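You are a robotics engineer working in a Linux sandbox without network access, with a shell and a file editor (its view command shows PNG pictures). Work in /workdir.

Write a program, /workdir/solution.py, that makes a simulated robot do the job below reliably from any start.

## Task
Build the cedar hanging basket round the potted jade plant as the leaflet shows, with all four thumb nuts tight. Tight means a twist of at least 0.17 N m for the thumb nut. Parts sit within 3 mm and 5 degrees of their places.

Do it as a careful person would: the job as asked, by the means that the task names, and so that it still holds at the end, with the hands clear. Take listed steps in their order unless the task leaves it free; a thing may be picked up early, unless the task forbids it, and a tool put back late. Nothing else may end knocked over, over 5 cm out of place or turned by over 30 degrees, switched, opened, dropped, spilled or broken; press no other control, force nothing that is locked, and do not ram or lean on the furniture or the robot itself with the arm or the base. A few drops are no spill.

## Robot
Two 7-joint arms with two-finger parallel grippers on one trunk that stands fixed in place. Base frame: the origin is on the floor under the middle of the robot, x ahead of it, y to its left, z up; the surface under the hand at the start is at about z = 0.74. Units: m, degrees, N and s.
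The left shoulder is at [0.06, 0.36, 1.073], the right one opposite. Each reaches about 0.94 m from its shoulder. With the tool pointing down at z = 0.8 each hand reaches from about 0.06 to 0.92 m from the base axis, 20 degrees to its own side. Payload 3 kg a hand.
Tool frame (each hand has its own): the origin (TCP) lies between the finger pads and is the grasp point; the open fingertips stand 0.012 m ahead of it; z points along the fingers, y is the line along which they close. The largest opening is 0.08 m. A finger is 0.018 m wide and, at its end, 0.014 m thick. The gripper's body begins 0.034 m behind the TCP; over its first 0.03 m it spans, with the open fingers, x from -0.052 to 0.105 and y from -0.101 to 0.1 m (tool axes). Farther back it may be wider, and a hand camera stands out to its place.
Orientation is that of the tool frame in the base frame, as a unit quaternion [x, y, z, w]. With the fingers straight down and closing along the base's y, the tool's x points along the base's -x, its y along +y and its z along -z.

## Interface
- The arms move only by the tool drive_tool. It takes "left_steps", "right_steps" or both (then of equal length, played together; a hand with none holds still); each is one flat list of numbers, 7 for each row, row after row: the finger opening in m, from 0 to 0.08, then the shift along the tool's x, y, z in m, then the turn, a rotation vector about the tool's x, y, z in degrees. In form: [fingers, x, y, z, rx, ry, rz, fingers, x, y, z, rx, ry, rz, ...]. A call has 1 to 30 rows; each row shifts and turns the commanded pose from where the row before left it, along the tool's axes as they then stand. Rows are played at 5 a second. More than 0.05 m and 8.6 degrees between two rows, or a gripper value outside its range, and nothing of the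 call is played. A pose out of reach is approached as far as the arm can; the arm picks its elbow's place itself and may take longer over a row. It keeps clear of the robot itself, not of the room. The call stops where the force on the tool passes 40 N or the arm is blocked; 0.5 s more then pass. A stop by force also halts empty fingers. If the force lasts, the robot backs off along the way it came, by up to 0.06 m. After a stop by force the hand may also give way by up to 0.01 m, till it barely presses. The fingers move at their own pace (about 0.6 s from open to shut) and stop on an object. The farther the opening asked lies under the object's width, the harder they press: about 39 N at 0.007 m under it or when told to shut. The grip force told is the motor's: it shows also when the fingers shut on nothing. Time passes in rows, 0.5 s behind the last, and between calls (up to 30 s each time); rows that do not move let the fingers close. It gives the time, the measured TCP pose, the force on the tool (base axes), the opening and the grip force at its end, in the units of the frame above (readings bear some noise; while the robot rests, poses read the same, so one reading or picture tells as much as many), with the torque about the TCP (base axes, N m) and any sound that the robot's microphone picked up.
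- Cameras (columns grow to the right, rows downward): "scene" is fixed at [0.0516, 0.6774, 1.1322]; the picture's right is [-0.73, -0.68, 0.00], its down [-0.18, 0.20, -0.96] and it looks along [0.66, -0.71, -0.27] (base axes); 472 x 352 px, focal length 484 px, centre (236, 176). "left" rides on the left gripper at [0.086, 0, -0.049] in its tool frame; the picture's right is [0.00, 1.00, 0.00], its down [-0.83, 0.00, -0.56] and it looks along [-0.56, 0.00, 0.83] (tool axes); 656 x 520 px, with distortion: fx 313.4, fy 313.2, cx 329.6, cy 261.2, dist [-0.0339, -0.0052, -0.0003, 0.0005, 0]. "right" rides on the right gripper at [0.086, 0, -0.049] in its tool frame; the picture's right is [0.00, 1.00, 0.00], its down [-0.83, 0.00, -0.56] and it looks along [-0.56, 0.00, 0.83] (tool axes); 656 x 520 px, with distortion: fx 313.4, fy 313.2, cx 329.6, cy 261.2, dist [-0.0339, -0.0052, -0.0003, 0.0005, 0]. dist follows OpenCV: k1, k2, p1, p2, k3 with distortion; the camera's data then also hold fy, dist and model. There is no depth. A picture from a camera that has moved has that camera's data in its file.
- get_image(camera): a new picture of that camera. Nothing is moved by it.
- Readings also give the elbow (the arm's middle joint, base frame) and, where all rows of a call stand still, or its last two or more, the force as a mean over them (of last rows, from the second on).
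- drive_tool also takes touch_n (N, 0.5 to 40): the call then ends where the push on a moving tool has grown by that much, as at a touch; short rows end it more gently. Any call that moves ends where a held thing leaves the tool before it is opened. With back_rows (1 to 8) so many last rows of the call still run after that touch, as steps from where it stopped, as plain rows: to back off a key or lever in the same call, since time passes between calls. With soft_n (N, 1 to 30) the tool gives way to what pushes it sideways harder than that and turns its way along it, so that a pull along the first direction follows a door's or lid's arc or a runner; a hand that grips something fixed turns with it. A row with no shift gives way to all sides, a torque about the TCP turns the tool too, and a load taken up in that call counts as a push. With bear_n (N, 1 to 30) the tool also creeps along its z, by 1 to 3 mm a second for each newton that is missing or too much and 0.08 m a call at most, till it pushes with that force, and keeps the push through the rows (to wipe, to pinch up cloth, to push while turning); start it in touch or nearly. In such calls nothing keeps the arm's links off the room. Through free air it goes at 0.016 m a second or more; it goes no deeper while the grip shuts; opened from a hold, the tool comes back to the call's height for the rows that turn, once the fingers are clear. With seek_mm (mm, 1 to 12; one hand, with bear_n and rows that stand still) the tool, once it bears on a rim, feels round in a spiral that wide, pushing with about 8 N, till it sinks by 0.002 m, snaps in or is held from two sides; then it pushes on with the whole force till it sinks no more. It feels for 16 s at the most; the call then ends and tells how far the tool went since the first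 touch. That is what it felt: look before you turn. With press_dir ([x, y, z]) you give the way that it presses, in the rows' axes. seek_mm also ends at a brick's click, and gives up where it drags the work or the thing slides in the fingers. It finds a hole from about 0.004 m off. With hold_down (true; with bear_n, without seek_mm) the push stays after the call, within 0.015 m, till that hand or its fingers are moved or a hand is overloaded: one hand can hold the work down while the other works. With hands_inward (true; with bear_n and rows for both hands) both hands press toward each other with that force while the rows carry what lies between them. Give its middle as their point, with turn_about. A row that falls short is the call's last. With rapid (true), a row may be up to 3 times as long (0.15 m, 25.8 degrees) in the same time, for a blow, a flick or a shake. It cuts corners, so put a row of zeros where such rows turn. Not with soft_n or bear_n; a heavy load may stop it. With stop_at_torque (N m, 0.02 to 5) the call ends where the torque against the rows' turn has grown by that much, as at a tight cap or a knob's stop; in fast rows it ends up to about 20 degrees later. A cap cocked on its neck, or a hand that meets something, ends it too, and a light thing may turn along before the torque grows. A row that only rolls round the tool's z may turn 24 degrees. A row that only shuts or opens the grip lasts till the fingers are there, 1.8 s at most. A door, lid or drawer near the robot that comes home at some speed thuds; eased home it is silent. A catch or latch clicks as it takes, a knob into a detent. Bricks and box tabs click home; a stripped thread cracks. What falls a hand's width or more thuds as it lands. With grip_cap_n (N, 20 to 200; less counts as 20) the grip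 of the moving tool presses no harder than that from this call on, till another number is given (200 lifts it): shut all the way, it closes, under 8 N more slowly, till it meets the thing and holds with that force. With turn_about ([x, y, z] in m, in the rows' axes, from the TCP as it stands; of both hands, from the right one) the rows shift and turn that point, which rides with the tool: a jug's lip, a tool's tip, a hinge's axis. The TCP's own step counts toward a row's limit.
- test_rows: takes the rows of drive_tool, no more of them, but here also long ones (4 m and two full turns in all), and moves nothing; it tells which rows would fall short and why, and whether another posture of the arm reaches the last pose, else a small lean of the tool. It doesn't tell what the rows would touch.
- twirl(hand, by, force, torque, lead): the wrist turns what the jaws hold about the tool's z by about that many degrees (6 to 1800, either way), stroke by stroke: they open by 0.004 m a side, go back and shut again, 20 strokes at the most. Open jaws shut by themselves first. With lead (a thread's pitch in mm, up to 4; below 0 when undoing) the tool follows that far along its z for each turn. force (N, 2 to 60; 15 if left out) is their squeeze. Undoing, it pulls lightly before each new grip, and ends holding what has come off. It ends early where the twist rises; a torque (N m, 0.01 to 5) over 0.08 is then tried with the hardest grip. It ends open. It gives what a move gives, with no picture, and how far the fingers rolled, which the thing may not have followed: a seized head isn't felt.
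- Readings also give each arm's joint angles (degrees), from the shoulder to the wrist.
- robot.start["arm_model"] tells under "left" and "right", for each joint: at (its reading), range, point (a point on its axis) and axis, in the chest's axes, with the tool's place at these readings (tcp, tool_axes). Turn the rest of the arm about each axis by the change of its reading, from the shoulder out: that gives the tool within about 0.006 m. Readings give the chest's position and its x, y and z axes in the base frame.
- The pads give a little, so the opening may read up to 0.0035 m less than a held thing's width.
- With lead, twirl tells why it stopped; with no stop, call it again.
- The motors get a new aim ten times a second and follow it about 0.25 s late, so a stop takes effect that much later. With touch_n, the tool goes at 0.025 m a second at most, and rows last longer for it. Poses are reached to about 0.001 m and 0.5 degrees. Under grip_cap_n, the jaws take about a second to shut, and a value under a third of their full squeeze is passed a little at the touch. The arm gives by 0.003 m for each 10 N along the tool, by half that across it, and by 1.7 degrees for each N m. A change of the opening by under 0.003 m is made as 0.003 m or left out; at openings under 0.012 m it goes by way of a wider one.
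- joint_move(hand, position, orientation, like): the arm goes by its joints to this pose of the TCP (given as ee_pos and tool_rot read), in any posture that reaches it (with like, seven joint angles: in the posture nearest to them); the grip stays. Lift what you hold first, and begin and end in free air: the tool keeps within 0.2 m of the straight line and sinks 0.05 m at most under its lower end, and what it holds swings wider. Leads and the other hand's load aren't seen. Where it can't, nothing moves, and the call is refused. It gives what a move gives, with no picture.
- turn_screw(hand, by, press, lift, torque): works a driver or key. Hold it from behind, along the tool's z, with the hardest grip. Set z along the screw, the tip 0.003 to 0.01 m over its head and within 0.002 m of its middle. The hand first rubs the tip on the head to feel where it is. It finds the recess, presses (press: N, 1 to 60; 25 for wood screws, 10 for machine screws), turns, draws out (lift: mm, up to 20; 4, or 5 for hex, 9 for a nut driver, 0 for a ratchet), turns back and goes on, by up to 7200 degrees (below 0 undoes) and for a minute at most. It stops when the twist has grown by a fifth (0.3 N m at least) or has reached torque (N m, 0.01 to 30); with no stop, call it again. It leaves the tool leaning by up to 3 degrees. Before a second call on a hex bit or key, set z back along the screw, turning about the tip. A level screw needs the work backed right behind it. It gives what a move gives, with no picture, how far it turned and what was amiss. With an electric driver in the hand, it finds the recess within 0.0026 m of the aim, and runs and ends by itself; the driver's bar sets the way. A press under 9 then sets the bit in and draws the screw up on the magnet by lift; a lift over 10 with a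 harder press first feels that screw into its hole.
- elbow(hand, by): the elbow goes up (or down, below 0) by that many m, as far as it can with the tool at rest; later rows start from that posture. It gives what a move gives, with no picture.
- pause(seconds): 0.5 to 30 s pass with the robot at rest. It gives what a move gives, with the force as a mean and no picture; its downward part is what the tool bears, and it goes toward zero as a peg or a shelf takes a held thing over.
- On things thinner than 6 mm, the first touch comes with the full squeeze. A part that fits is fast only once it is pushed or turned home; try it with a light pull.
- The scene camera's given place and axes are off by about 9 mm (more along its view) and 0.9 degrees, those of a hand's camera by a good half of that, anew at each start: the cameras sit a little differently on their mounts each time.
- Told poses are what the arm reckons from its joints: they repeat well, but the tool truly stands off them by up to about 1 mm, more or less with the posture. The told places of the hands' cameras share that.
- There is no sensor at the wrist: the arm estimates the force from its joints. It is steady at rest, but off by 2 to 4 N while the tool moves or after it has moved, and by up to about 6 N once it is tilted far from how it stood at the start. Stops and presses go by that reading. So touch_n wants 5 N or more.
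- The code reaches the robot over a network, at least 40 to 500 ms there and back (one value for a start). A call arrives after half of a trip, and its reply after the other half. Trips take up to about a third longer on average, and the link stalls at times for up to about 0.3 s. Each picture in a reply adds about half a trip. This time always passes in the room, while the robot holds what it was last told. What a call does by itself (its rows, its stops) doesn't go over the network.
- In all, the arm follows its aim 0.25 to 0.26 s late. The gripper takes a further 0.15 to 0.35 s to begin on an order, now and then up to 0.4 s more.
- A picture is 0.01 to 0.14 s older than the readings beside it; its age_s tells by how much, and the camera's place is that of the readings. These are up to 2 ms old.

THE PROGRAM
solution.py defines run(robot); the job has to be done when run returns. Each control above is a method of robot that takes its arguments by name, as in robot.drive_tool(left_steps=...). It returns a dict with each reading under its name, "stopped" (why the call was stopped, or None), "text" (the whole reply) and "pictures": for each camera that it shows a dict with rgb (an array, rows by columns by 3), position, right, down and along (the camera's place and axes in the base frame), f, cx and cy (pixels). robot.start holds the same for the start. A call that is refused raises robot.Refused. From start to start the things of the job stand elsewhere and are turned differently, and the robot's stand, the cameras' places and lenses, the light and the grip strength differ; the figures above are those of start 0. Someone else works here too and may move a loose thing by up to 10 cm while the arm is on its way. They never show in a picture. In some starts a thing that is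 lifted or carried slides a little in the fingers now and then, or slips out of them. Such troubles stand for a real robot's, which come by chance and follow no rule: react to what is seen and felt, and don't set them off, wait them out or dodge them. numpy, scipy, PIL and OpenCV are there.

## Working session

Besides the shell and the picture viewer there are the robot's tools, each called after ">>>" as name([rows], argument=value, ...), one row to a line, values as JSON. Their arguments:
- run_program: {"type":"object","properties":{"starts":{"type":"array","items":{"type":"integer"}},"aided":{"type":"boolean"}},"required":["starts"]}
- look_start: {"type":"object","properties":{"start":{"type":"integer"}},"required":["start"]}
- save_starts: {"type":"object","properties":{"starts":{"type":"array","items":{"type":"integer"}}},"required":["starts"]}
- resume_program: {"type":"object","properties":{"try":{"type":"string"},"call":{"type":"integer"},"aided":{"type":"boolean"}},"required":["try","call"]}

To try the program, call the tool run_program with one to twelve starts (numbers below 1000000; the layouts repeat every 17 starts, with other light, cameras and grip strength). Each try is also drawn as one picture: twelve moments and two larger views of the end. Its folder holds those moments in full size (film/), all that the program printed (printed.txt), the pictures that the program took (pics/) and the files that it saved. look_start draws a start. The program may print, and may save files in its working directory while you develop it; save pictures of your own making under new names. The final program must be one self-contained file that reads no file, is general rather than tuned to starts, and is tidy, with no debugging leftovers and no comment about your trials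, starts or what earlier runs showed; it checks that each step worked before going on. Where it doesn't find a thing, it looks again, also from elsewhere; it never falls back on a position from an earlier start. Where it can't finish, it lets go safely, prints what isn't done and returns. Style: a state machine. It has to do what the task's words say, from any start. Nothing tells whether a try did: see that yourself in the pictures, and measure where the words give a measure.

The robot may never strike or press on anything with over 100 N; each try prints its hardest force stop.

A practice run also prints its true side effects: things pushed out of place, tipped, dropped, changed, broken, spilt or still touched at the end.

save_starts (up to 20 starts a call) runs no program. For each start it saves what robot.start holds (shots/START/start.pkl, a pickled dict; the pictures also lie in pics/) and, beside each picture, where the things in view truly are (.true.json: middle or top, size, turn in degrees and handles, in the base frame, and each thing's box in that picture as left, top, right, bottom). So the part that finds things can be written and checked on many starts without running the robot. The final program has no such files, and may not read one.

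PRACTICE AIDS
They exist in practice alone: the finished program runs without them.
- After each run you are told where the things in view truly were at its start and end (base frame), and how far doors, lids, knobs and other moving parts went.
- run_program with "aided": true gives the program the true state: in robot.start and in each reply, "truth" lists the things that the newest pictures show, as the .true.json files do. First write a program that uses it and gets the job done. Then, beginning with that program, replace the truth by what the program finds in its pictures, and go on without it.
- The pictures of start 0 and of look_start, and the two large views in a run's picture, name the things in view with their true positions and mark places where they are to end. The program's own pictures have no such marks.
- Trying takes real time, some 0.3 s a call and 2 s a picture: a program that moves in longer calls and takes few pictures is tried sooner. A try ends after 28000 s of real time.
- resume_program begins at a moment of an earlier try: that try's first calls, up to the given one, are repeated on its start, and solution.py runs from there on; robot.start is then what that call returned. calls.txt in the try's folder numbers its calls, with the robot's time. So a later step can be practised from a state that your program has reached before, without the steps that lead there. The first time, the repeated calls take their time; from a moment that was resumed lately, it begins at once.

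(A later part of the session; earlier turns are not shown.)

```bash
cd /workdir; cat src/26_world.py
```

```text
# ---------------------------------------------------------------- planning

# A thing's way to a goal pose in one grip, and the loose things that have to go first.
Move = namedtuple("Move", "arm thing grip goal blockers")


class Stroke(namedtuple("Stroke", "arm pitch low high")):
    """The yaws between which an arm's hand, at one pitch, can turn at a rod without meeting the hanger."""

    @property
    def width(self):
        return self.high - self.low

    @property
    def middle(self):
        return (self.low + self.high) / 2


# Turned like this and standing about here, the basket offers each rod to one of the arms.
NUT_SITE = flat_pose(0.57, -0.04, 0, 0)
LEAST_STROKE, SHORT_STROKE = 60, 45
UPPER_WORKS = np.vstack([SEATS[shape][0](shape.cloud) for shape in (PLANT, HANGER)])
OPEN_BASKET = np.vstack([FLOOR.cloud] + [seat(shape.cloud) for shape in (SLAT, PLANT) for seat in SEATS[shape]])
WHOLE_BASKET = np.vstack([OPEN_BASKET, SEATS[HANGER][0](HANGER.cloud)])


class World:
    """Where everything is, and what the hands can do there."""

    def __init__(self, arms, level, things, free, fixed):
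        self.arms, self.level, self.things, self.free, self.fixed = arms, level, things, free, fixed
        self.floor = next(thing for thing in things if thing.shape is FLOOR)
        self.goal, self.tight, self.attempts = None, [], []

    def loose(self, shape):
        return [thing for thing in self.things if thing.shape is shape and thing.loose]

    @property
    def standing(self):
        return [thing for thing in self.things if thing.base not in self.arms]

    def built(self, shape=None):
        return [thing for thing in self.things if thing.base is self.floor and shape in (None, thing.shape)]

    def open_seats(self, shape):
        """The seats that are next for a kind of part."""
        seats = [seat for seat in SEATS[shape] if all(seat.gap(thing.place)[0] > 0.016 for thing in self.built(shape))]
        return [seat for seat in seats if seat.p[2] < seats[0].p[2] + 0.001]

    def settle(self, part):
        """Counts a part as built in if it sits in an open seat; a nut, if it sits on its rod."""
        place = self.floor.pose.inverse() @ part.pose
        highest, tilt, turn = (THREAD_LENGTH, 8.0, 180.0) if part.shape is NUT else (0.0, 2.5, 4.0)
        for seat in self.open_seats(part.shape):
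            aside, above = np.linalg.norm((place.p - seat.p)[:2]), place.p[2] - seat.p[2]
            square = place.tilt < tilt and abs(wrap(place.yaw - seat.yaw, 180)) < turn
            if square and aside < 0.0022 and -0.006 < above < highest + 0.003:
                part.base, part.place = self.floor, flat_pose(*place.p[:2], seat.p[2] + np.clip(above, 0, highest), place.yaw)
        return not part.loose

    def threaded(self, part):
        """Whether a part is a nut that has taken hold of a rod."""
        place = self.floor.pose.inverse()(part.pose.p)
        return part.shape is NUT and np.linalg.norm(np.abs(place[:2]) - ROD_OFFSET) < 0.005 and place[2] < ROD_TOP + 0.005

    def seat_of(self, part):
        return min(SEATS[part.shape], key=lambda seat: seat.gap(part.place)[0])

    def stays(self, part, views):
        """Whether a part that was built in is still in its seat, as far as the views show it."""
        seen = Thing(part.shape, part.pose)
        share, count = fit(seen, views, [thing for thing in self.things if thing is not part], KNOWN, (0.004, 0.002))
        return count < 30 or share > 0.35 and (self.floor.pose @ self.seat_of(part)).gap(seen.pose)[0] < 0.0045

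    def room(self, *without):
        return Room([thing for thing in self.things if thing not in without], self.fixed, self.level)

    def access(self, arm, tool, opening, room, margin=0.0):
        """The loose things in the hand's way down to a pose; None if it can't go there."""
        if not (arm.chain.reaches(tool) and arm.chain.reaches(tool.raised(HOVER))):
            return None
        return room.in_the_way(approach_hulls(arm, tool, opening), margin)

    # ------------------------------------------------------------ routes

    @staticmethod
    def lowest(arm, corners, room, margin):
        """The corners of a way, raised to the least height at which it is clear; None if there is no such height."""
        def clear(tool):
            hulls = arm_hulls(arm, tool, max(arm.opening, arm.width))
            hulls += thing_hull(arm.load.shape, (tool @ arm.load.place).raised(-margin), 0.004) if arm.load else []
            return (arm.chain.reaches(tool, 0.003, 3.0) or cramped and tool.gap(arm.pose)[0] < 0.08) and room.clear(hulls, margin)

        cramped = not arm.chain.reaches(arm.pose, 0.003, 3.0)
        for z in np.arange(min(corner.p[2] for corner in corners), 1.26, 0.015):
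            higher = [corner.raised(max(0.0, z - corner.p[2])) for corner in corners]
            corners = [new if arm.chain.reaches(new, 0.008, 3.0) else old for new, old in zip(higher, corners)]
            way = corners[:1] + [tool for a, b in zip(corners, corners[1:]) for tool in arm.chain.path(a, b, 0.02, 6.0)]
            if all(map(clear, way[::4] + way)):
                return corners
        return None

    def route(self, arm, goal):
        """Corners of a way up, across and down to a tool pose, as low as it is clear; if need be by a detour."""
        room = self.room(arm.load)
        corners = arm.load and self.low_route(arm, goal, room)
        detours = [[Pose([x, y * arm.side, 1.1], end.R)] for x, y in ((0.56, 0.2), (0.66, 0.05)) for end in (goal, arm.pose)]
        first, last = map(arm.chain.straightened, (arm.pose, goal))
        for detour, margin in product([[]] + detours, (0.012, 0.003, -0.001)):
            corners = corners or self.lowest(arm, [arm.pose, *first, *detour, *last, goal], room, margin)
        if not corners:
            raise Trouble("no clear way for the %s hand" % arm.name)
        return corners + [goal]

    def low_route(self, arm, goal, room):
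        """Corners of a way that keeps a load near the table, round the basket rather than over it; or None."""
        load = arm.load

        def height(tool):
            return (load.shape.cloud @ (tool.R @ load.place.R)[2]).min() + tool(load.place.p)[2] - self.level

        def toil(a, b):
            return 0.002 + np.hypot(*(b.p - a.p)[:2]) * (0.025 + (height(a) + height(b)) / 2) + 0.03 * abs(b.p[2] - a.p[2])

        low = goal.raised(load.shape.lift - height(goal))
        stops = [low.shifted(at_height(self.floor.pose(0.21 * np.array([x, y, 0])) - goal(load.place.p), 0))
                 for x, y in product((-1, 0, 1), repeat=2) if x or y]
        stops = [stop for stop in stops if stop(load.place.p)[0] > NEAREST + 0.02] + [low]
        stops = [arm.pose] + list(filter(arm.chain.reaches, stops)) + [goal]
        costs, legs = np.array([[toil(a, b) for b in stops] for a in stops]), {}
        while len(legs) < 30:
            way, before = [len(stops) - 1], dijkstra(costs, indices=0, return_predecessors=True)[1]
            while way[0] > 0:
                way.insert(0, before[way[0]])
            if way[0] < 0:
                break
            untried = next((leg for leg in zip(way, way[1:]) if leg not in legs), None)
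            if untried is None:
                return [corner for leg in zip(way, way[1:]) for corner in legs[leg]]
            a, b = (stops[i] for i in untried)
            leg = legs[untried] = self.lowest(arm, [a, b], room, 0.012)
            costs[untried] = toil(*leg) + 0.03 * (leg[0].gap(a)[0] + leg[1].gap(b)[0]) if leg else np.inf
        return None

    def outlook(self, arm, over):
        """A tool pose beside the one that holds the load over its seat, for a second view of the rods."""
        outward, asides = at_height((over @ arm.load.place).p - self.floor.pose.p, 0), []
        if arm.load.shape is SLAT:
            asides = [outward, 0.7 * outward, -outward]
        if arm.load.shape is NUT:
            side = over.R[:, 1] * np.copysign(1, over.R[:, 1] @ (arm.pose.p - over.p))
            asides = [way * length * side + out * unit(outward)
                      for length, out in ((0.05, 0.04), (0.035, 0), (0.02, 0)) for way in (1, -1)]
        room = self.room(arm.load)
        tools = sorted(map(over.shifted, asides), key=lambda tool: tool(arm.load.place.p)[0] < NEAREST + 0.07)
        return next((tool for tool in tools if self.access(arm, tool, arm.width, room) == []
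                     and room.clear(thing_hull(arm.load.shape, tool @ arm.load.place))), over)

    # ------------------------------------------------------------ single moves

    def strain(self, arm, tool):
        posture = arm.chain.posture(tool)
        return 3 * max(0.0, 0.08 - posture.spare) + abs(posture.roll - arm.chain.roll_range.mean()) / 1500

    def grips(self, thing, uses):
        """The ways to reach for a thing where it is, as (cost, arm, grip). One that was tried there before costs more."""
        tried = [(arm, grip) for arm, grip, place in self.attempts if np.linalg.norm(place - thing.pose.p) < 0.008]
        tools = [(grip, thing.pose @ grip.pose) for grip in GRIPS[thing.shape] if grip.use in uses]
        found = [(grip.cost + self.strain(arm, tool) + abs(tool.R[2, 1]) + 0.3 * tried.count((arm, grip)), arm, grip)
                 for (grip, tool), arm in product(tools, self.arms) if arm.chain.reaches(tool)]
        return sorted(found, key=lambda entry: entry[0])

    def transfer(self, things, goals, uses):
        """The best move of one of the things to one of the poses that goals(arm, grip) gives, or None."""
        options = []
        for thing in things:
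            for cost, arm, grip in self.grips(thing, uses):
                options += [(cost + self.strain(arm, goal @ grip.pose) + thing.pose.gap(goal)[0] + thing.pose.gap(goal)[1] / 900,
                             Move(arm, thing, grip, goal, None))
                            for goal in goals(arm, grip) if arm.chain.reaches(goal @ grip.pose)]
        options.sort(key=lambda option: option[0])
        rooms, best = {}, None
        for margin in (0.0015, 0.0):
            for _, move in options:
                if move.thing not in rooms:
                    rooms[move.thing] = self.room(move.thing)
                blockers = []
                for pose in (move.thing.pose, move.goal):
                    met = self.access(move.arm, pose @ move.grip.pose, move.grip.opening, rooms[move.thing], margin)
                    blockers = None if met is None else blockers + [thing for thing in met if thing not in blockers]
                    if blockers is None or best and len(blockers) >= len(best.blockers):
                        break
                else:
                    best = move._replace(blockers=blockers)
                    if not blockers:
                        return best
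        return best

    def spots(self, thing, kept, axes=None):
        """Poses for a thing on the bare table outside the cells `kept`, the nearest first; upright unless axes are given."""
        taken = ~self.free | kept | footprint([Thing(FLOOR, self.goal or self.floor.pose)], 0.11 if thing.shape.tall else 0.03)
        for other in self.things:
            if other is not thing:
                wide = thing.shape.tall and other.shape.tall or PLANT in (thing.shape, other.shape)
                taken = taken | footprint([other], 0.05 if wide else 0.028)
        turns = range(-150, 181, 30)
        if axes is None:
            axes = spin("z", thing.pose.yaw)
            if thing.upright or not thing.shape.tall:
                turns = {SLAT: range(-90, 91, 30), HANGER: (-30, 0, 30), PLANT: (-45, 0, 45, 90)}.get(thing.shape, (0,))
        found = []
        for turn in turns:
            turned = lying(thing.shape, spin("z", turn) @ axes, thing.pose.p, self.level)
            outline = stencil(thing.shape, turned.R, growth=0.005).astype(np.float32)
            overlap = cv2.filter2D(taken.astype(np.float32), -1, outline)
            places = GRID[::12, ::12][overlap[::12, ::12] < 0.5]
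            far = [np.linalg.norm(places - arm.chain.shoulder[:2], axis=1) > 0.76 for arm in self.arms]
            costs = np.linalg.norm(places - turned.p[:2], axis=1) + turned.gap(thing.pose)[1] / 1000 + 0.08 * np.any(far, 0)
            found += [(cost, Pose([*place, turned.p[2]], turned.R))
                      for cost, place, out in zip(costs, places, np.all(far, 0)) if not out]
        return [pose for _, pose in sorted(found, key=lambda entry: entry[0])]

    def landing(self, shape, pose):
        """How a part comes to lie when it is let go on the table in a pose."""
        axes = spin("z", pose.yaw) if Thing(shape, pose).upright else pose.R
        if shape is NUT and 30 < pose.tilt < 150:
            axes = spin("z", bearing(pose.R[:, 2])) @ spin("y", min(NUT_TILTS, key=lambda tilt: abs(tilt - pose.tilt)))
        return lying(shape, axes, pose.p, self.level)

    def holds(self, thing, uses, room, count=8):
        """The cheapest few (arm, grip) that nothing hinders."""
        found = []
        for margin in (0.0015, 0.0):
            for _, arm, grip in self.grips(thing, uses):
                if len(found) < count and self.access(arm, thing.pose @ grip.pose, grip.opening, room, margin) == []:
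                    found.append((arm, grip))
            if found:
                break
        return found

    def shift(self, thing, kept, good=None):
        """A move of a thing to the nearest good spot outside the cells `kept`, or None."""
        holds, room = self.holds(thing, (Use.BUILD, Use.CARRY), self.room(thing)), self.later_room(thing)
        good = good or (lambda pose: self.holds(Thing(thing.shape, pose), (Use.BUILD,), room, 1))
        for spot in self.spots(thing, kept)[:400] if holds else []:
            for arm, grip in holds:
                if self.access(arm, spot @ grip.pose, grip.opening + 0.006, room, 0.003) == []:
                    if good(spot):
                        return Move(arm, thing, grip, spot, [])
                    break
        return None

    def rake(self, thing, good=lambda pose: True, room=None):
        """A move that draws a slat nearer, to the first good place or else as far as it goes; or None."""
        room, best = room or self.room(thing), None
        for arm, grip in self.holds(thing, (Use.RAKE,), room, 4):
            way = unit(at_height(-(thing.pose @ grip.pose).R[:, 2], 0))
            if way @ unit(arm.chain.shoulder - thing.pose.p) < 0.3:
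                continue
            for length in np.arange(0.01, 0.13, 0.01):
                goal = thing.pose.shifted(length * way)
                if (self.access(arm, goal @ grip.pose, grip.opening, room) != []
                        or not room.clear(thing_hull(SLAT, goal, 0.015 * (length > 0.02)))):
                    break
                if length > 0.025 and good(goal.shifted(-0.01 * way)):
                    return Move(arm, thing, grip, goal, [])
                if length > 0.045 and (best is None or best.grip is grip and length < 0.075):
< truncated lines 270-277 >
...  if move:
                return move
        for thing in blockers:
            blocked = self.transfer([thing], lambda arm, grip: [thing.pose], (Use.BUILD, Use.CARRY))
            for other in blocked.blockers if blocked else []:
                move = self.shift(other, kept | around(thing.pose.p, 0.14))
                if move:
                    return move
        return next(filter(None, map(self.rake, blockers)), None)

    def toward(self, things, goals):
        """The next move toward building one of the things in: that move itself, or one that prepares it."""
        direct = self.transfer(things, goals, (Use.BUILD,))
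        if direct and not direct.blockers:
            return direct, True
        if direct:
            kept = around((direct.thing.pose @ direct.grip.pose).p, 0.13) | around(direct.goal.p, 0.13)
            move = self.make_way(direct.blockers, kept)
            if move:
                return move, False
        for thing in sorted(things, key=lambda thing: thing.pose.p[0]):
            def good(pose):
                old, thing.pose = thing.pose, pose
                move = self.transfer([thing], goals, (Use.BUILD,))
                thing.pose = old
                return move and not move.blockers

            raked = self.rake(thing, good)
            move = raked if raked and good(raked.goal) else self.shift(thing, False, good) or raked
            if move:
                return move, False
        move = self.make_way(things, around(self.floor.pose.p, 0.15))
        move = move or self.tug(lambda: any(self.holds(thing, (Use.BUILD, Use.CARRY), self.room(thing), 1) for thing in things))
        if move is None:
            raise Trouble("no way to take the %s" % things[0].shape.name)
        return move, False

    def tug(self, freed):
        """A move that draws the basket away by one of its rods, so far that freed() holds; or None."""
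        start, whole, others = self.floor.pose, self.room(), self.room(self.floor, *self.built())
        for length, seat in product((0.05, 0.08, 0.11, 0.14), SEATS[NUT]):
            way = [start.shifted(part * length * unit(start.R @ at_height(seat.p, 0))) for part in (0.5, 1)]
            if not others.clear([hull for pose in way for hull in thing_hull(FLOOR, pose, 0.002)]):
                continue
            self.floor.pose = way[-1]
            helps = freed() and (not self.built() or self.workable(way[-1], SHORT_STROKE))
            self.floor.pose = start
            width = NUT_WIDTH if seat not in self.open_seats(NUT) else ROD_WIDTH
            for arm, turn, pitch in product(self.arms, (0, 20, -20, 40, -40), NUT_PITCHES) if helps else []:
                grip = Grip(Use.TUG, Pose(seat.p) @ nut_grip(bearing(-seat.p) + turn, pitch).pose, NUT_OPENING, width, 0.0)
                if (arm.chain.reaches(start @ grip.pose) and whole.clear(arm_hulls(arm, start @ grip.pose, grip.opening)[1:])
                        and all(self.access(arm, pose @ grip.pose, grip.opening, others) == [] for pose in way)):
                    return Move(arm, self.floor, grip, way[-1], [])
        return None

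    # ------------------------------------------------------------ parts that have fallen

    def perched(self, part):
        """Whether a part is a slat that lies or leans on something."""
        on_end = abs(part.pose.R[2, 0]) > 0.99 and part.pose.p[2] < self.level + 0.105
        return part.loose and part.shape is SLAT and part.pose.p[2] > self.level + 0.0135 and not on_end

    def lay_flat(self, slat, good):
        """A move that lays a slat on a good spot of the table, with that face up that is uppermost now; or None."""
        pose = slat.pose @ rolled(180 * (slat.pose.R[2, 1:].sum() < 0))
        roll = rolled(-90 * (pose.R[2, 1] > pose.R[2, 2]))
        slat.pose = pose @ roll
        move = self.shift(slat, False, lambda spot: good(spot @ roll.inverse())) if slat.pose.tilt < 60 else None
        slat.pose = pose
        return move and move._replace(grip=move.grip._replace(use=Use.CARRY, pose=roll @ move.grip.pose),
                                      goal=move.goal @ roll.inverse())

    def swings(self, part, room):
        """The swings that suit the way a part lies, as (arm, swing, the loose things in the way)."""
        for swing in SWINGS.get(part.shape, []):
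            tool = part.pose @ swing.grip.pose
            if swing.before[2] @ part.pose.R[2] > {SLAT: 0.75, NUT: 0.95, PLANT: 0.99}[part.shape]:
                for arm in sorted(self.arms, key=lambda arm: self.strain(arm, tool)):
                    met = self.access(arm, tool, swing.grip.opening, room)
                    if met is not None:
                        yield arm, swing, met

    def toward_upright(self, part):
        """The next move toward getting a part to lie on the table the right way up."""
        room, later = self.room(part), self.later_room(part)

        def good(spot):
            landed = Thing(part.shape, self.landing(part.shape, spot))
            if landed.upright:
                return self.holds(landed, (Use.BUILD,), later, 1)
            return any(swing.helps and not met for _, swing, met in self.swings(landed, room))

        move = (self.perched(part) and self.lay_flat(part, good)
                or (part.shape.tall or part.shape is NUT and part.pose.tilt < 60) and self.shift(part, False))
        if move:
            return move
        options = list(self.swings(part, room))
        free = [[(arm, swing) for arm, swing, met in options if not met and swing.helps == helps] for helps in (True, False)]
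        for arm, swing in free[0][:6] + free[1][:4]:
            for spot in self.spots(part, False, swing.after)[:1500]:
                spot = spot.raised(0.002 * (part.shape is NUT))
                tools = [backed(spot @ swing.grip.pose, by) for by in ((0, BACKING / 2, BACKING) if part.shape is PLANT else (0,))]
                if all(self.access(arm, tool, swing.grip.opening, room, 0.003) == [] for tool in tools) and good(spot):
                    return Move(arm, part, swing.grip, spot, [])
        move = self.lay_flat(part, good) if part.shape is SLAT and not self.perched(part) else None
        move = move or self.make_way(min([met for _, _, met in options if met], key=len, default=[]), around(part.pose.p, 0.14))
        move = move or self.tug(lambda: any(not met for _, _, met in self.swings(part, self.room(part))))
        if move is None:
            raise Trouble("no way to turn the %s the right way up" % part.shape.name)
        return move

    def nut_goals(self, seat, strokes):
        """The nut is set on its rod halfway through a stroke."""
        def goals(arm, grip):
            poses = [Pose(self.floor.pose(seat.p), tool_axes(stroke.middle, stroke.pitch) @ grip.pose.R.T)
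                     for stroke in strokes if stroke.arm is arm]
            return [pose for pose in poses if pose.tilt < 1]
        return goals

    def seat_goals(self, shape):
        poses = [self.floor.pose @ seat @ flat_pose(0, 0, 0, yaw) for seat in self.open_seats(shape) for yaw in (0, 180)]
        return lambda arm, grip: poses

    # ------------------------------------------------------------ where the basket has to stand

    def strokes(self, floor, seat):
        """For each arm and pitch the widest stroke at a rod of the whole basket, with the floor at the pose `floor`."""
        room = Room([], np.vstack([self.fixed, floor(UPPER_WORKS)]), self.level)
        nut = floor(seat.p)
        for pitch, arm in product(NUT_PITCHES, self.arms):
            best, low = Stroke(arm, pitch, 0, 0), None
            for yaw in bearing(floor.p - nut) + np.arange(-50, 51, 5.0):
                tools = [Pose(nut + z * UP, tool_axes(yaw, pitch)) for z in (0.009, 0.035)]
                if all(arm.chain.reaches(tool) and room.clear([(tool, PALM), (tool, FLANGE)] + link_hulls(arm, tool), 0.003)
                       for tool in tools):
                    low = yaw if low is None else low
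                    best = Stroke(arm, pitch, low, yaw) if yaw - low > best.width else best
                else:
                    low = None
            yield best

    def workable(self, floor, least=LEAST_STROKE):
        """Whether all nuts can be turned with the floor at this pose."""
        return all(any(stroke.width >= least for stroke in self.strokes(floor, seat)) for seat in SEATS[NUT])

    def obtainable(self, part, floor):
        """Whether a part that lies far out can be fetched past the basket, with the floor at this pose."""
        room = Room([], np.vstack([self.fixed, floor(WHOLE_BASKET if part.shape is NUT else OPEN_BASKET)]), self.level)
        return self.holds(part, (Use.CARRY,), room, 1) or self.rake(part, lambda pose: False, room)

    def next_rod(self):
        """The seat of a nut that is hardest to work at, and the strokes that leave room to set a nut on there."""
        strokes = {seat: list(self.strokes(self.floor.pose, seat)) for seat in self.open_seats(NUT)}
        seat = min(strokes, key=lambda seat: max(stroke.width for stroke in strokes[seat]))
        return seat, [stroke for stroke in strokes[seat] if stroke.width >= 40]

    def later_room(self, thing):
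        """The room round a thing once the whole basket stands at its site."""
        others = [other for other in self.things if other is not thing]
        return Room(others, np.vstack([self.fixed, (self.goal or self.floor.pose)(WHOLE_BASKET)]), self.level)

    def tidy(self, kept=False):
        """A move that puts aside a thing that the whole basket would keep the hands from, or None."""
        site = self.goal or self.floor.pose
        empty, room = Room([], np.empty((0, 3)), self.level), Room([], site(WHOLE_BASKET), self.level)
        stranded = [thing for thing in self.things if thing.loose and np.linalg.norm(thing.pose.p - site.p) < 0.27
                    and self.holds(thing, (Use.BUILD,), empty, 1) and not self.holds(thing, (Use.BUILD,), room, 1)]
        return next(filter(None, (self.shift(thing, kept) for thing in stranded)), None)

    def sweep(self, goal):
        """The floor's poses on its way to a goal: toward the robot, then sideways, then round."""
        start = self.floor.pose
        corners = [start, Pose([goal.p[0], *start.p[1:]], start.R), Pose(goal.p, start.R), goal]
        poses = [start]
        for a, b in zip(corners, corners[1:]):
            count = int(max(a.gap(b)[0] / 0.03, a.gap(b)[1] / 6)) + 1
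            poses += [a.nudged(a.twist_to(b) * (i + 1) / count) for i in range(count)]
        return poses

    def slide(self, goal):
        """A move that slides the basket to a goal, or None."""
        bars = [thing.place for thing in self.built(SLAT)] or RAILS
        grips = [grip for bar in bars if bar.p[2] > max(bar.p[2] for bar in bars) - 0.01 for grip in bar_grips(bar)]
        whole, others = self.room(), self.room(self.floor, *self.built())
        poses = self.sweep(goal)
        swept = others.in_the_way([hull for pose in poses[1:] for hull in thing_hull(FLOOR, pose, 0.006)])
        options = [(grip.cost + self.strain(arm, self.floor.pose @ grip.pose) + self.strain(arm, goal @ grip.pose), arm, grip)
                   for grip in grips for arm in self.arms if swept is not None]
        best = None
        for _, arm, grip in sorted(options, key=lambda option: option[0]):
            met = [self.access(arm, pose @ grip.pose, grip.opening, others if i else whole)
                   for i, pose in enumerate(poses[::2] + [goal])]
            rolls = [arm.chain.posture(pose @ grip.pose).roll for pose in poses]
            if None not in met and np.ptp(rolls) < 150:
                blockers = list(dict.fromkeys(sum(met, swept)))
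                if best is None or len(blockers) < len(best.blockers):
                    best = Move(arm, self.floor, grip, goal, blockers)
                if len(blockers) == len(swept):
                    break
        return best

    def toward_site(self):
        """The next move toward getting the basket to a workable place with room round it; None once it is there."""
        if self.built(PLANT):
            return None if self.workable(self.floor.pose, SHORT_STROKE) else self.tug(lambda: True)
        self.goal = self.goal or self.site()
        if self.goal is None:
            return self.tidy()
        move = self.slide(self.goal)
        kept = footprint([Thing(FLOOR, pose) for pose in self.sweep(self.goal)], 0.015)
        if move and move.blockers:
            tools = [around((pose @ move.grip.pose).p, 0.12) for pose in (self.floor.pose, self.goal)]
            tall = any(thing.shape.tall for thing in move.blockers)
            move = self.make_way(move.blockers, kept | np.any(tools, 0) if tall else kept)
        elif move:
            move = self.tidy(kept) or move
        if move is None:
            self.goal = None
            raise Trouble("no way to bring the basket within reach")
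        return move

    def sites(self):
        """Poses for the floor near NUT_SITE, those first that take the least moving of things and keep off the table's edge."""
        start, others = self.floor.pose, self.room(self.floor, *self.built())
        options = []
        for dx, dy, turn in product(np.arange(-0.06, 0.05, 0.02), np.arange(-0.1, 0.11, 0.02), (-10, -5, 0, 5)):
            goal = flat_pose(*NUT_SITE.p[:2] + (dx, dy), self.level, start.yaw + wrap(NUT_SITE.yaw - start.yaw, 90) + turn)
            hulls = [hull for pose in self.sweep(goal)[1:] for hull in thing_hull(FLOOR, pose, 0.006)]
            met = others.in_the_way(hulls + thing_hull(FLOOR, goal, 0.045))
            if met is not None:
                near = sum(thing.shape.tall and np.linalg.norm(thing.pose.p - goal.p) < 0.22 for thing in others.things)
                options.append((len(met) + near + 4 * np.hypot(dx, dy) + 30 * max(0, -dx - 0.02) + abs(turn) / 50, goal))
        return [goal for _, goal in sorted(options, key=lambda option: option[0])]

    def site(self):
        """A better pose for the floor, at which the nuts can be turned and the far parts fetched; None if it may stay."""
        far = [part for part in self.things if part.loose and not self.grips(part, (Use.BUILD,))]
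        for wanted in (far, []):
            def suits(floor, least):
                return all(self.obtainable(part, floor) for part in wanted) and self.workable(floor, least)

            if suits(self.floor.pose, LEAST_STROKE):
                return None
            for least, goal in product((LEAST_STROKE + 10, LEAST_STROKE + 5), self.sites()):
                if suits(goal, least) and self.slide(goal):
                    return goal if np.any(np.array(goal.gap(self.floor.pose)) > (0.008, 2.0)) else None
        raise Trouble("no place for the basket")


def around(point, radius):
    return np.linalg.norm(GRID - point[:2], axis=2) < radius
```

```bash
cd /workdir; cat src/16_fit.py src/24_grips.py; cat src/x_drop.py; cat src/x_log.py
```

```text
# ---------------------------------------------------------------- fitting shapes to pictures

# How far a pose may give in a fit: m along and degrees about the base's axes.
ON_TABLE = (0.01, 0.01, 0, 0, 0, 6.0)
STANDING = (0.01, 0.01, 0.001, 0, 0, 6.0)
KNOWN = (0.003, 0.003, 0.001, 0, 0, 1.5)
SEATED = (0.002, 0.002, 0.002, 2.0, 2.0, 2.0)
ANYHOW = (0.01, 0.01, 0.01, 8.0, 8.0, 8.0)


def first_hits(eye, rays, things):
    """For each ray (of unit length) the depth and the material (its first word) of the first thing that it meets."""
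    depth, material = np.full(len(rays), np.inf), np.full(len(rays), "", "U8")
    for thing in things:
        offset = thing.middle - eye
        near = np.flatnonzero(offset @ offset - (rays @ offset) ** 2 < thing.shape.radius ** 2)
        if len(near):
            own_eye, own_rays = thing.pose.inverse()(eye), rays[near] @ thing.pose.R + 1e-12
            for part in thing.shape.solids:
                hit = part.depth(own_eye, own_rays)
                closer = hit < depth[near]
                depth[near[closer]], material[near[closer]] = hit[closer], part.material.split()[0]
    return depth, material


class Edges:
    """The outline of a thing where a view can show it, and how far off it the picture's own edges lie."""

    def __init__(self, thing, view, scene, reach, material, pivot):
        eye, pose = view.camera.p, thing.pose
        parts = [part for part in thing.marks if material in (None, part.material)]
        outlines = [part.outline(pose.inverse()(eye)) for part in parts]
        points, along, outward = (np.vstack(column) @ pose.R.T for column in zip(*outlines))
        points = points + pose.p
        material = np.repeat([part.material for part in parts], [len(outline[0]) for outline in outlines])
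        pixels = view.project(points)
        slopes = (view.project(points + 1e-4 * np.eye(3)[:, None]) - pixels) / 1e-4
        normals = unit(np.einsum("ni,inj->nj", along, slopes))[:, ::-1] * [1, -1]
        normals *= np.where(np.einsum("ni,inj,nj->n", outward, slopes, normals) < 0, -1, 1)[:, None]
        distance = np.linalg.norm(points - eye, axis=1)
        light = np.where(np.isin(material, ("wood", "brass")), view.sample("red", (pixels - 2.5 * normals)[None])[0] / 110, 1)
        keep = np.flatnonzero((view.sample("open", pixels[None])[0] > 0.99) & (light > 0.28))
        beside = pixels[keep] + np.where(np.isin(material[keep], ("hole", "soil")), 0, 2.0)[:, None] * normals[keep]
        depth, behind = first_hits(eye, unit(view.rays(beside)), [thing] + view.held + [t for t in scene if t is not thing])
        keep = keep[(depth > distance[keep] - 0.002) & (behind != material[keep])]
        self.material, self.pixels, self.normals = material[keep], pixels[keep], normals[keep]
        self.scale = view.focal[0] / distance[keep]
        slope = np.einsum("inj,nj->ni", slopes[:, keep], self.normals)
        self.jacobian = np.hstack([slope, np.cross(points[keep] - pivot, slope)])
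        self.shift = np.full(len(keep), np.nan)
        for name in np.unique(self.material):
            rows = self.material == name
            spans, (chart, least) = np.clip(reach * self.scale[rows], 2.0, 30.0), CONTRASTS[name]
            least = least * np.clip(light[keep][rows], 0.45, 1)[:, None]
            self.shift[rows] = strongest_step(view, chart, least, self.pixels[rows], self.normals[rows], spans)


def strongest_step(view, name, least, pixels, normals, spans):
    """How far along each normal (pixels) a map steps down by at least `least`; NaN where it doesn't."""
    steps = np.arange(-np.ceil(spans.max()) - 2, np.ceil(spans.max()) + 2.1, 0.5)
    line = pixels[:, None] + steps[:, None] * normals[:, None]
    drop = ndimage.correlate1d(view.sample(name, line) / least, [0.25, 0.4, 0.35, 0, -0.35, -0.4, -0.25], 1)
    shown = ndimage.minimum_filter1d(view.sample("open", line), 7, 1) > 0.99
    peak = shown & (drop > 1) & (drop >= ndimage.maximum_filter1d(drop, 3, 1)) & (np.abs(steps) <= spans[:, None])
    worth = np.where(peak, drop * np.exp(-(steps / spans[:, None]) ** 2), 0)
    best = np.clip(worth.argmax(1), 1, len(steps) - 2)
    before, top, after = (drop[np.arange(len(best)), best + k] for k in (-1, 0, 1))
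    fine = 0.25 * (before - after) / np.minimum(before - 2 * top + after, -1e-6)
    return np.where(peak.any(1), steps[best] + fine, np.nan)


def fit(thing, views, scene=(), give=ON_TABLE, reaches=(0.006, 0.003, 0.0015), material=None, frame=None, riders=()):
    """Moves a thing's pose till its outline lies on the edges in the views; it gives along and about `frame`.

    Returns the share of the visible outline that found an edge, and the number of visible outline points.
    """
    frame = frame or Pose(thing.pose.p)
    give = np.kron(np.eye(2), frame.R) * np.r_[give[:3], np.radians(give[3:])]
    give[:3] += np.cross(give[3:].T, thing.pose.p - frame.p).T
    moved, share, count = np.zeros(6), 0.0, 0
    for reach in reaches:
        edges = [Edges(part, view, scene, reach, material, thing.pose.p) for view in views for part in (thing, *riders)]
        shift, scale = (np.concatenate([getattr(e, name) for e in edges] + [[]]) for name in ("shift", "scale"))
        found, count = np.isfinite(shift), len(shift)
        if found.sum() < 6:
            return 0.0, count
        jacobian = np.vstack([e.jacobian for e in edges])[found] @ give
        shift, scale = shift[found], scale[found]
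        step = np.zeros(6)
        for slack in np.geomspace(0.6, 0.15, 6):
            weight = 1 / (1 + ((jacobian @ step - shift) / np.maximum(0.6, slack * reach * scale)) ** 2)
            step = np.linalg.solve(jacobian.T * weight @ jacobian + np.eye(6), jacobian.T * weight @ shift - moved)
        thing.pose, moved = thing.pose.nudged(give @ step), moved + step
        share = np.sum(np.abs(jacobian @ step - shift) < np.maximum(1.2, 0.001 * scale)) / count / thing.shape.clarity
    return share, count


def best_views(thing, views, count=6):
    """The views that show most of a thing, and largest."""
    def worth(view):
        points = thing.pose(thing.shape.cloud[::max(1, len(thing.shape.cloud) // 60)])
        return view.at("open", points).mean() ** 2 / np.linalg.norm(view.camera.p - thing.middle)
    return [view for view in sorted(views, key=worth, reverse=True)[:count] if worth(view) > 0.1]


# ---------------------------------------------------------------- seats and ways to take hold

HOVER = 0.06                          # the hand looks from this far above a grip
NUT_PITCHES = (-14, -20, -26)         # at a nut the hand leans away from the hanger by one of these
NUT_WIDTH, NUT_OPENING, ROD_WIDTH, POT_WIDTH = 0.0245, 0.035, 0.0055, 0.075
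THREAD_LENGTH = 0.006                 # a nut drops onto its rod till it stands this far above its seat


def slat_seat(layer, side):
    turn = spin("z", 90 * (layer % 2))
    return Pose(turn @ (0, side * ROD_OFFSET, RAIL_TOP + (layer + 0.5) * SLAT_SIDE), turn)


# Where the parts belong in the floor's frame, in the leaflet's order.
SEATS = {SLAT: [slat_seat(layer, side) for layer in range(3) for side in (-1, 1)],
         PLANT: [Pose(BOARD_TOP * UP)],
         HANGER: [Pose(STACK_TOP * UP)],
         NUT: [Pose(corner + (STACK_TOP + EYE_THICKNESS + NUT_HEIGHT / 2) * UP) for corner in CORNERS]}


class Use(Enum):
    BUILD = "held so that it can be built in"
    CARRY = "held so that it can be put elsewhere"
    SLIDE = "gripped and slid over the table"
    TUG = "gripped by a rod and drawn over the table"
    RAKE = "drawn nearer by the fingertips behind it"


# The tool's pose in the thing's frame, the opening on the way there, the width once shut, and a cost.
Grip = namedtuple("Grip", "use pose opening width cost")


def slat_grips():
    for yaw, pitch, along, opening in product((0, 180), (15, 0, 30), (0, 0.03, -0.03, 0.06, -0.06, -0.08), (0.032, 0.025)):
        use = Use.BUILD if pitch == 15 and along == 0 else Use.CARRY
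        pose = Pose((along - 0.004) * heading(yaw) + 0.0065 * UP, tool_axes(yaw, pitch))
        yield Grip(use, pose, opening, SLAT_SIDE, 3 * abs(along) + abs(pitch - 15) / 150 - 10 * opening)
    for yaw, pitch, along in product((90, 270), (35, -30, 45), (0, 0.03, -0.03, 0.055, -0.055, 0.08, -0.08)):
        axes = tool_axes(yaw + 180 * (pitch < 0), pitch)
        edge = np.array([along, 0, SLAT_SIDE / 2]) - SLAT_SIDE / 2 * heading(yaw)
        pose = Pose(edge + axes @ (0.0115 * np.sign(pitch), 0, -0.004), axes)
        yield Grip(Use.RAKE, pose, float(np.clip(0.16 - 2 * abs(along), 0.0, 0.06)), None, 6 * abs(along))


def nut_grip(yaw, pitch):
    use = Use.BUILD if pitch in NUT_PITCHES else Use.CARRY
    return Grip(use, Pose(0.009 * UP, tool_axes(yaw, pitch)), NUT_OPENING, NUT_WIDTH, abs(pitch) / 100)


def nut_grips():
    return [nut_grip(yaw, pitch) for yaw, pitch in product(range(0, 360, 20), NUT_PITCHES + (20, 45))]


def plant_grips():
    for yaw, pitch in product((90, 270), (0, 12, -12)):
        use, height = (Use.CARRY, 0.135) if pitch else (Use.BUILD, 0.129)
        yield Grip(use, Pose(height * UP, tool_axes(yaw, pitch)), 0.04, 0.0165, abs(pitch) / 30)


def hanger_grips():
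    for yaw, pitch in product((0, 180), (0, 12, 24)):
        axes = tool_axes(yaw, pitch)
        yield Grip(Use.BUILD, Pose(0.2245 * UP - 0.009 * axes[:, 2], axes), 0.03, 0.0046, pitch / 100)
    for yaw, pitch in product(range(0, 360, 15), (50, 60, 76, 90)):
        yield Grip(Use.CARRY, Pose(0.195 * UP, tool_axes(yaw, pitch)), 0.06, 0.026, pitch / 100)


def bar_grips(bar):
    """Grips for sliding the basket by one of its rails or slats, given by its pose in the floor's frame."""
    for yaw, along, pitch in product((0, 180), (0, 0.03, 0.045, -0.045), (0, 15)):
        pose = bar @ Pose(along * heading(yaw) + 0.0105 * UP, tool_axes(yaw, pitch))
        yield Grip(Use.SLIDE, pose, 0.032, SLAT_SIDE, abs(along) + pitch / 100)


def fitting(shape, grips):
    """Those grips in which the hand clears the thing itself."""
    room = Room([], shape.cloud, shape.low[2])
    return [grip for grip in grips if room.clear(hand_hulls(grip.pose, grip.opening))]


GRIPS = {shape: fitting(shape, grips()) for shape, grips in
         ((SLAT, slat_grips), (NUT, nut_grips), (PLANT, plant_grips), (HANGER, hanger_grips))}


# A part with the axes `before` is taken, and swung about the fingers' closing line till it has the axes `after`.
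# A swing that does not help it upright only takes it to a better place.
Swing = namedtuple("Swing", "before grip after helps")


def make_swing(before, point, yaw, pitches, opening, width):
    """The TCP is at `point` from the part's origin, in the base's axes, and the hand's pitch goes from one value to another."""
    start, end = (tool_axes(yaw, pitch) for pitch in pitches)
    grip = Grip(Use.CARRY, Pose(before.T @ point, before.T @ start), opening, width, 0.0)
    return Swing(before, grip, end @ start.T @ before, pitches[0] != pitches[1])


def slat_swings():
    """A slat on its side is stood on end, taken by its other two faces and laid down."""
    for (start, end), yaw in product(((45, -45), (-15, 75), (30, -60)), (0, 180)):
        point = 0.085 * heading(yaw) + 0.0068 * UP
        on_side, flat = (make_swing(axes, point, yaw + 180 * (start < 0), (start, end), 0.036, SLAT_SIDE)
                         for axes in (spin("x", 90), np.eye(3)))
        yield on_side
        yield Swing(flat.after, flat.grip._replace(opening=0.045), flat.before, True)


def nut_swings():
    """A nut on its side is swung till it falls upright; one upside down, till it falls on its side."""
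    swings = []
    for tilt, turn in [(tilt, 0) for tilt in NUT_TILTS] + [(180, turn) for turn in range(0, 180, 30)]:
        pose = lying(NUT, spin("y", tilt) @ spin("z", turn), np.zeros(3), 0.0)
        point = pose(0.007 * UP * (1 if tilt < 180 else -1))
        point = at_height(point, max(point[2], 0.0168)) - pose.p
        for yaw, pitches in product((0, 180), product((45, 20, 0, -30), repeat=2)):
            swing = make_swing(pose.R, point, yaw, pitches, NUT_OPENING, NUT_WIDTH)
            rest = Pose(point, swing.after).tilt
            if rest < (26 if tilt < 180 else 110) or pitches[0] == pitches[1]:
                swings.append((not swing.helps, rest if swing.helps else abs(pitches[0]), swing))
    return [swing for *_, swing in sorted(swings, key=lambda entry: entry[:2])]


def plant_swings():
    """A plant on its side is taken by the foot of its pot, and swung till it falls upright."""
    point = spin("y", POT_TILT) @ (-0.008, 0, 0.012)
    return [make_swing(spin("y", POT_TILT) @ spin("z", turn), point, 180, (88 - POT_TILT, 60), OPEN, POT_WIDTH)
            for turn in range(0, 360, 10)]


def backed(tool, by):
    """A leaning tool, drawn back on the level."""
    return tool.shifted(-by * unit(at_height(tool.R[:, 2], 0)))


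BACKING = 0.07                        # so far the hand backs away from a pot that it has swung
SWINGS = {SLAT: list(slat_swings()), NUT: nut_swings(), PLANT: plant_swings()}


# development only: forces drops, skips the tightening
_RNG = []; _DUE = [None]
DROP_P = {"slat": 0.22, "nut": 0.35, "plant": 0.6, "hanger": 0.6}
_take = Hands.take
def _take2(self, move):
    if not _RNG: _RNG.append(np.random.default_rng(int(1e4 * abs(self.world.things[3].pose.p[0])) + _CALLS[0]))
    _DUE[0] = None; _take(self, move)
    if _RNG[0].random() < DROP_P[move.thing.shape.name]:
        _DUE[0] = _CLOCK[0] + _RNG[0].uniform(0.3, 8.0)
Hands.take = _take2
_getattr = _Counted.__getattr__
def _getattr2(self, name):
    call = _getattr(self, name)
    if name != "drive_tool": return call
    def drive(**k):
        key = next(x for x in k if x.endswith("_steps")); arm = next(a for a in _JOB[0].arms if key.startswith(a.name))
        rows = np.array(k[key]).reshape(-1, 7)
        if not (_DUE[0] and arm.load): return call(**k)
        i = max(0, int((_DUE[0] - _CLOCK[0]) / 0.2))
        if i >= len(rows) or rows[:, 0].max() > 0: return call(**k)
        _DUE[0] = None; rows = rows[:i + 3]; rows[i:, 0] = arm.width + 0.006
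        call(**{key: [float(v) for v in rows.ravel()]})
        r = dict(call(**{key: [0.0] * 14})); r["stopped"] = "FORCED drop"
        return r
    return drive
_Counted.__getattr__ = _getattr2
Hands.tighten = lambda self, nut: self.world.tight.append(nut)
MOST_SEARCHES = 2
MOST_TROUBLES = 14


import pickle, time, builtins, os, copy, traceback
_LOG = open("log.txt", "w")
_CLOCK = [0.0]; _CALLS = [0]; _JOB = []; _TRUTH = [None]
def log(*a):
    _LOG.write("%7.1f " % _CLOCK[0] + " ".join(str(x) for x in a) + "\n"); _LOG.flush()
np.set_printoptions(precision=4, suppress=True, linewidth=200)
_read, _fit, _locate, _watch = Arm.read, fit, Hands.locate, Hands.watch
_COUNT = [0]
_NAMES = {"floor": "basket floor", "slat": "cedar slat", "plant": "potted jade plant", "hanger": "basket hanger", "nut": "thumb nut"}
def _look2(self):
    r = self.robot.get_image(camera=self.name)
    v = View(r["pictures"][self.name], self.pose, self.width, self.lens)
    _COUNT[0] += 1; v.number = _COUNT[0]; _TRUTH[0] = r.get("truth")
    pic = dict(r["pictures"][self.name]); pic["rgb"] = cv2.imencode(".png", pic["rgb"], [cv2.IMWRITE_PNG_COMPRESSION, 1])[1]
    l = self.lens; told = self.pose; self.pose = v.tool
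    W = _JOB[0].world if _JOB else None
    world = [(t.shape.name, t.pose.p, t.pose.R) for t in W.things] if W else []
    held = [i for i, t in enumerate(W.things) if t is self.load] if W else []
    pickle.dump(dict(hand=self.name, picture=pic, p=told.p, R=told.R, width=self.width, truth=r.get("truth"), clock=_CLOCK[0], world=world, held=held,
                     lens=(l.mount.p, l.mount.R, l.told_axes, l.balance)), open("v%03d.pkl" % _COUNT[0], "wb"))
    log("  look", _COUNT[0], self.name)
    return v
def _read2(self, reply):
    _read(self, reply); _CLOCK[0] = reply["clock"]
    extra = {k: v for k, v in reply.items() if not k.startswith(("left", "right", "chest")) and k not in ("stops so far", "text", "pictures", "truth", "clock", "stopped", "arm_model", "scene")}
    log("    .", _CALLS[0], self.name[0], self.pose.p, "yaw %.1f tilt %.1f" % (wrap(self.pose.yaw + 180), 180 - self.pose.tilt), "F", np.array(reply[self.name + "_contact_force"]), "Tz %.2f" % self.torque[2], "w", self.width, "g%.0f" % reply[self.name + "_gripper_force"],
        "q", np.round(reply[self.name + '_joint angles']).astype(int), "el %.2f" % ((np.array(reply[self.name + "_elbow"]) - self.chain.shoulder) @ heading(bearing(self.chain.posture(self.pose).wrist.p - self.chain.shoulder) + 90)), "STOP " + str(self.stopped) if self.stopped else "", extra or "",
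        {k: v for k, v in reply.items() if "short" in k} or "")
def truth_of(thing):
    T = [t for t in (_TRUTH[0] or []) if t["name"] == _NAMES[thing.shape.name]]
    if not T: return ""
    t = min(T, key=lambda t: np.linalg.norm(thing.middle - t["centre"]))
    return "ERR %s yaw %.1f tilt %.1f/%s" % (np.round(1000 * (thing.middle - t["centre"]), 1), wrap(thing.pose.yaw - t["yaw"], 180), thing.pose.tilt, t["tilt"])
_QUIET = [False]
def fit(thing, views, *a, **k):
    before = thing.pose; r = _fit(thing, views, *a, **k)
    if not _QUIET[0]:
        t = before.twist_to(thing.pose)
        log("      fit", thing.shape.name, "held" if k.get("frame") else [v.number for v in views], "%.2f/%d" % r, "by", np.round(1000 * t[:3], 1), np.round(np.degrees(t[3:]), 1), truth_of(thing))
    return r
Arm.look, Arm.read = _look2, _read2
def _traced(cls, name, show=lambda *a, **k: "", after=None):
    old = getattr(cls, name)
    def new(self, *a, **k):
        log(name.upper(), show(*a, **k)); r = old(self, *a, **k)
        if after: log("  ->", name, after(r))
        return r
    setattr(cls, name, new)
def _say(m): return "%s %s %s %s yaw %.0f -> %s yaw %.0f open %.3f" % (m.arm.name, m.grip.use.name, m.thing.shape.name, m.thing.pose.p, m.thing.pose.yaw, m.goal.p, m.goal.yaw, m.grip.opening)
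for _n in ("perform", "build_in", "start_nut"): _traced(Hands, _n, _say)
_traced(Hands, "line_up", after=lambda r: np.round(1000 * r, 2))
_traced(Hands, "tighten", lambda nut: nut.pose.p)
_traced(Hands, "put_away")
_SHAPES = {s.name: s for s in KIT}
def _dump(job, state):
    W = job.world
    if not W or any(a.load for a in job.arms): return
    pickle.dump(dict(state=state, level=W.level, free=np.packbits(W.free), fixed=W.fixed.astype(np.float32), goal=W.goal and (W.goal.p, W.goal.R), troubles=job.troubles,
                     things=[(t.shape.name, t.place.p, t.place.R, t.base is not None, t in W.tight) for t in W.things],
                     arms=[(a.pose.p, a.pose.R, a.opening, a.lens.mount.p, a.lens.mount.R, a.lens.told_axes, a.lens.balance) for a in job.arms], start=job.start),
                open("s%04d.pkl" % _CALLS[0], "wb"))
def _stated(name):
    old = getattr(Job, name)
    def new(self):
        log("STATE", name, "call", _CALLS[0]); _dump(self, name.upper()); _QUIET[0] = name == "survey"; t = time.process_time()
        try: return old(self)
        except (Trouble, self.robot.Refused) as e:
            log("TROUBLE", e, "|", " ".join("%s:%d" % (f.name, f.lineno) for f in traceback.extract_tb(e.__traceback__)[1:] if f.name != "new")); raise
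        finally:
            if name == "survey" and self.world:
                for x in self.world.things: log("      ", x.shape.name, x.pose.p, "%.0f %.0f" % (x.pose.yaw, x.pose.tilt), "built" if x.base else "")
    setattr(Job, name, new)
for _s in State:
    if _s is not State.DONE: _stated(_s.name.lower())
class _Counted:
    def __init__(self, robot): self._r = robot
    def __getattr__(self, name):
        x = getattr(self._r, name)
        if name in ("start", "Refused"): return x
        def call(*a, **k):
            _CALLS[0] += 1
            return x(*a, **k)
        return call
def restore(robot, path):
    d = pickle.load(open(path, "rb")); now = robot.start
    class R:
        start = d["start"]
    job = Job(R); job.robot = robot; job.start = d["start"]; job.troubles = d["troubles"]
    for a, (p, R_, o, mp, mR, ta, b) in zip(job.arms, d["arms"]):
        a.robot = robot; a.angles = np.array(now[a.name + "_joint angles"], float); a.aim = a.pose = Pose(p, R_); a.opening = a.width = o; a.lens.mount = Pose(mp, mR); a.lens.told_axes = ta; a.lens.balance = b
    things = [Thing(_SHAPES[n], Pose(p, R_)) for n, p, R_, _, _ in d["things"]]
    W = job.world = World(job.arms, d["level"], things, np.unpackbits(d["free"])[:GRID[..., 0].size].reshape(GRID.shape[:2]) > 0, d["fixed"].astype(float))
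    for t, x in zip(things, d["things"]):
        t.base = W.floor if x[3] else None
        if x[4]: W.tight.append(t)
    W.goal = d["goal"] and Pose(*d["goal"]); job.hands = Hands(W)
    return job, State[d["state"]]
RESUME = None; EXPERIMENT = None
def run(robot):
    robot = _Counted(robot)
    if RESUME:
        job, state = restore(robot, RESUME); _CALLS[0] = int(RESUME[-8:-4])
    else:
        job, state = Job(robot), State.SURVEY
        job.start = {k: v for k, v in robot.start.items() if k not in ("truth", "pictures")}
        job.start["pictures"] = {h: {k: v for k, v in robot.start["pictures"][h].items() if k != "rgb"} for h in HANDS}
    _JOB.append(job)
    try: EXPERIMENT(job, state) if EXPERIMENT else job.run(state)
    finally: log("END cpu %.0f" % time.process_time())
```

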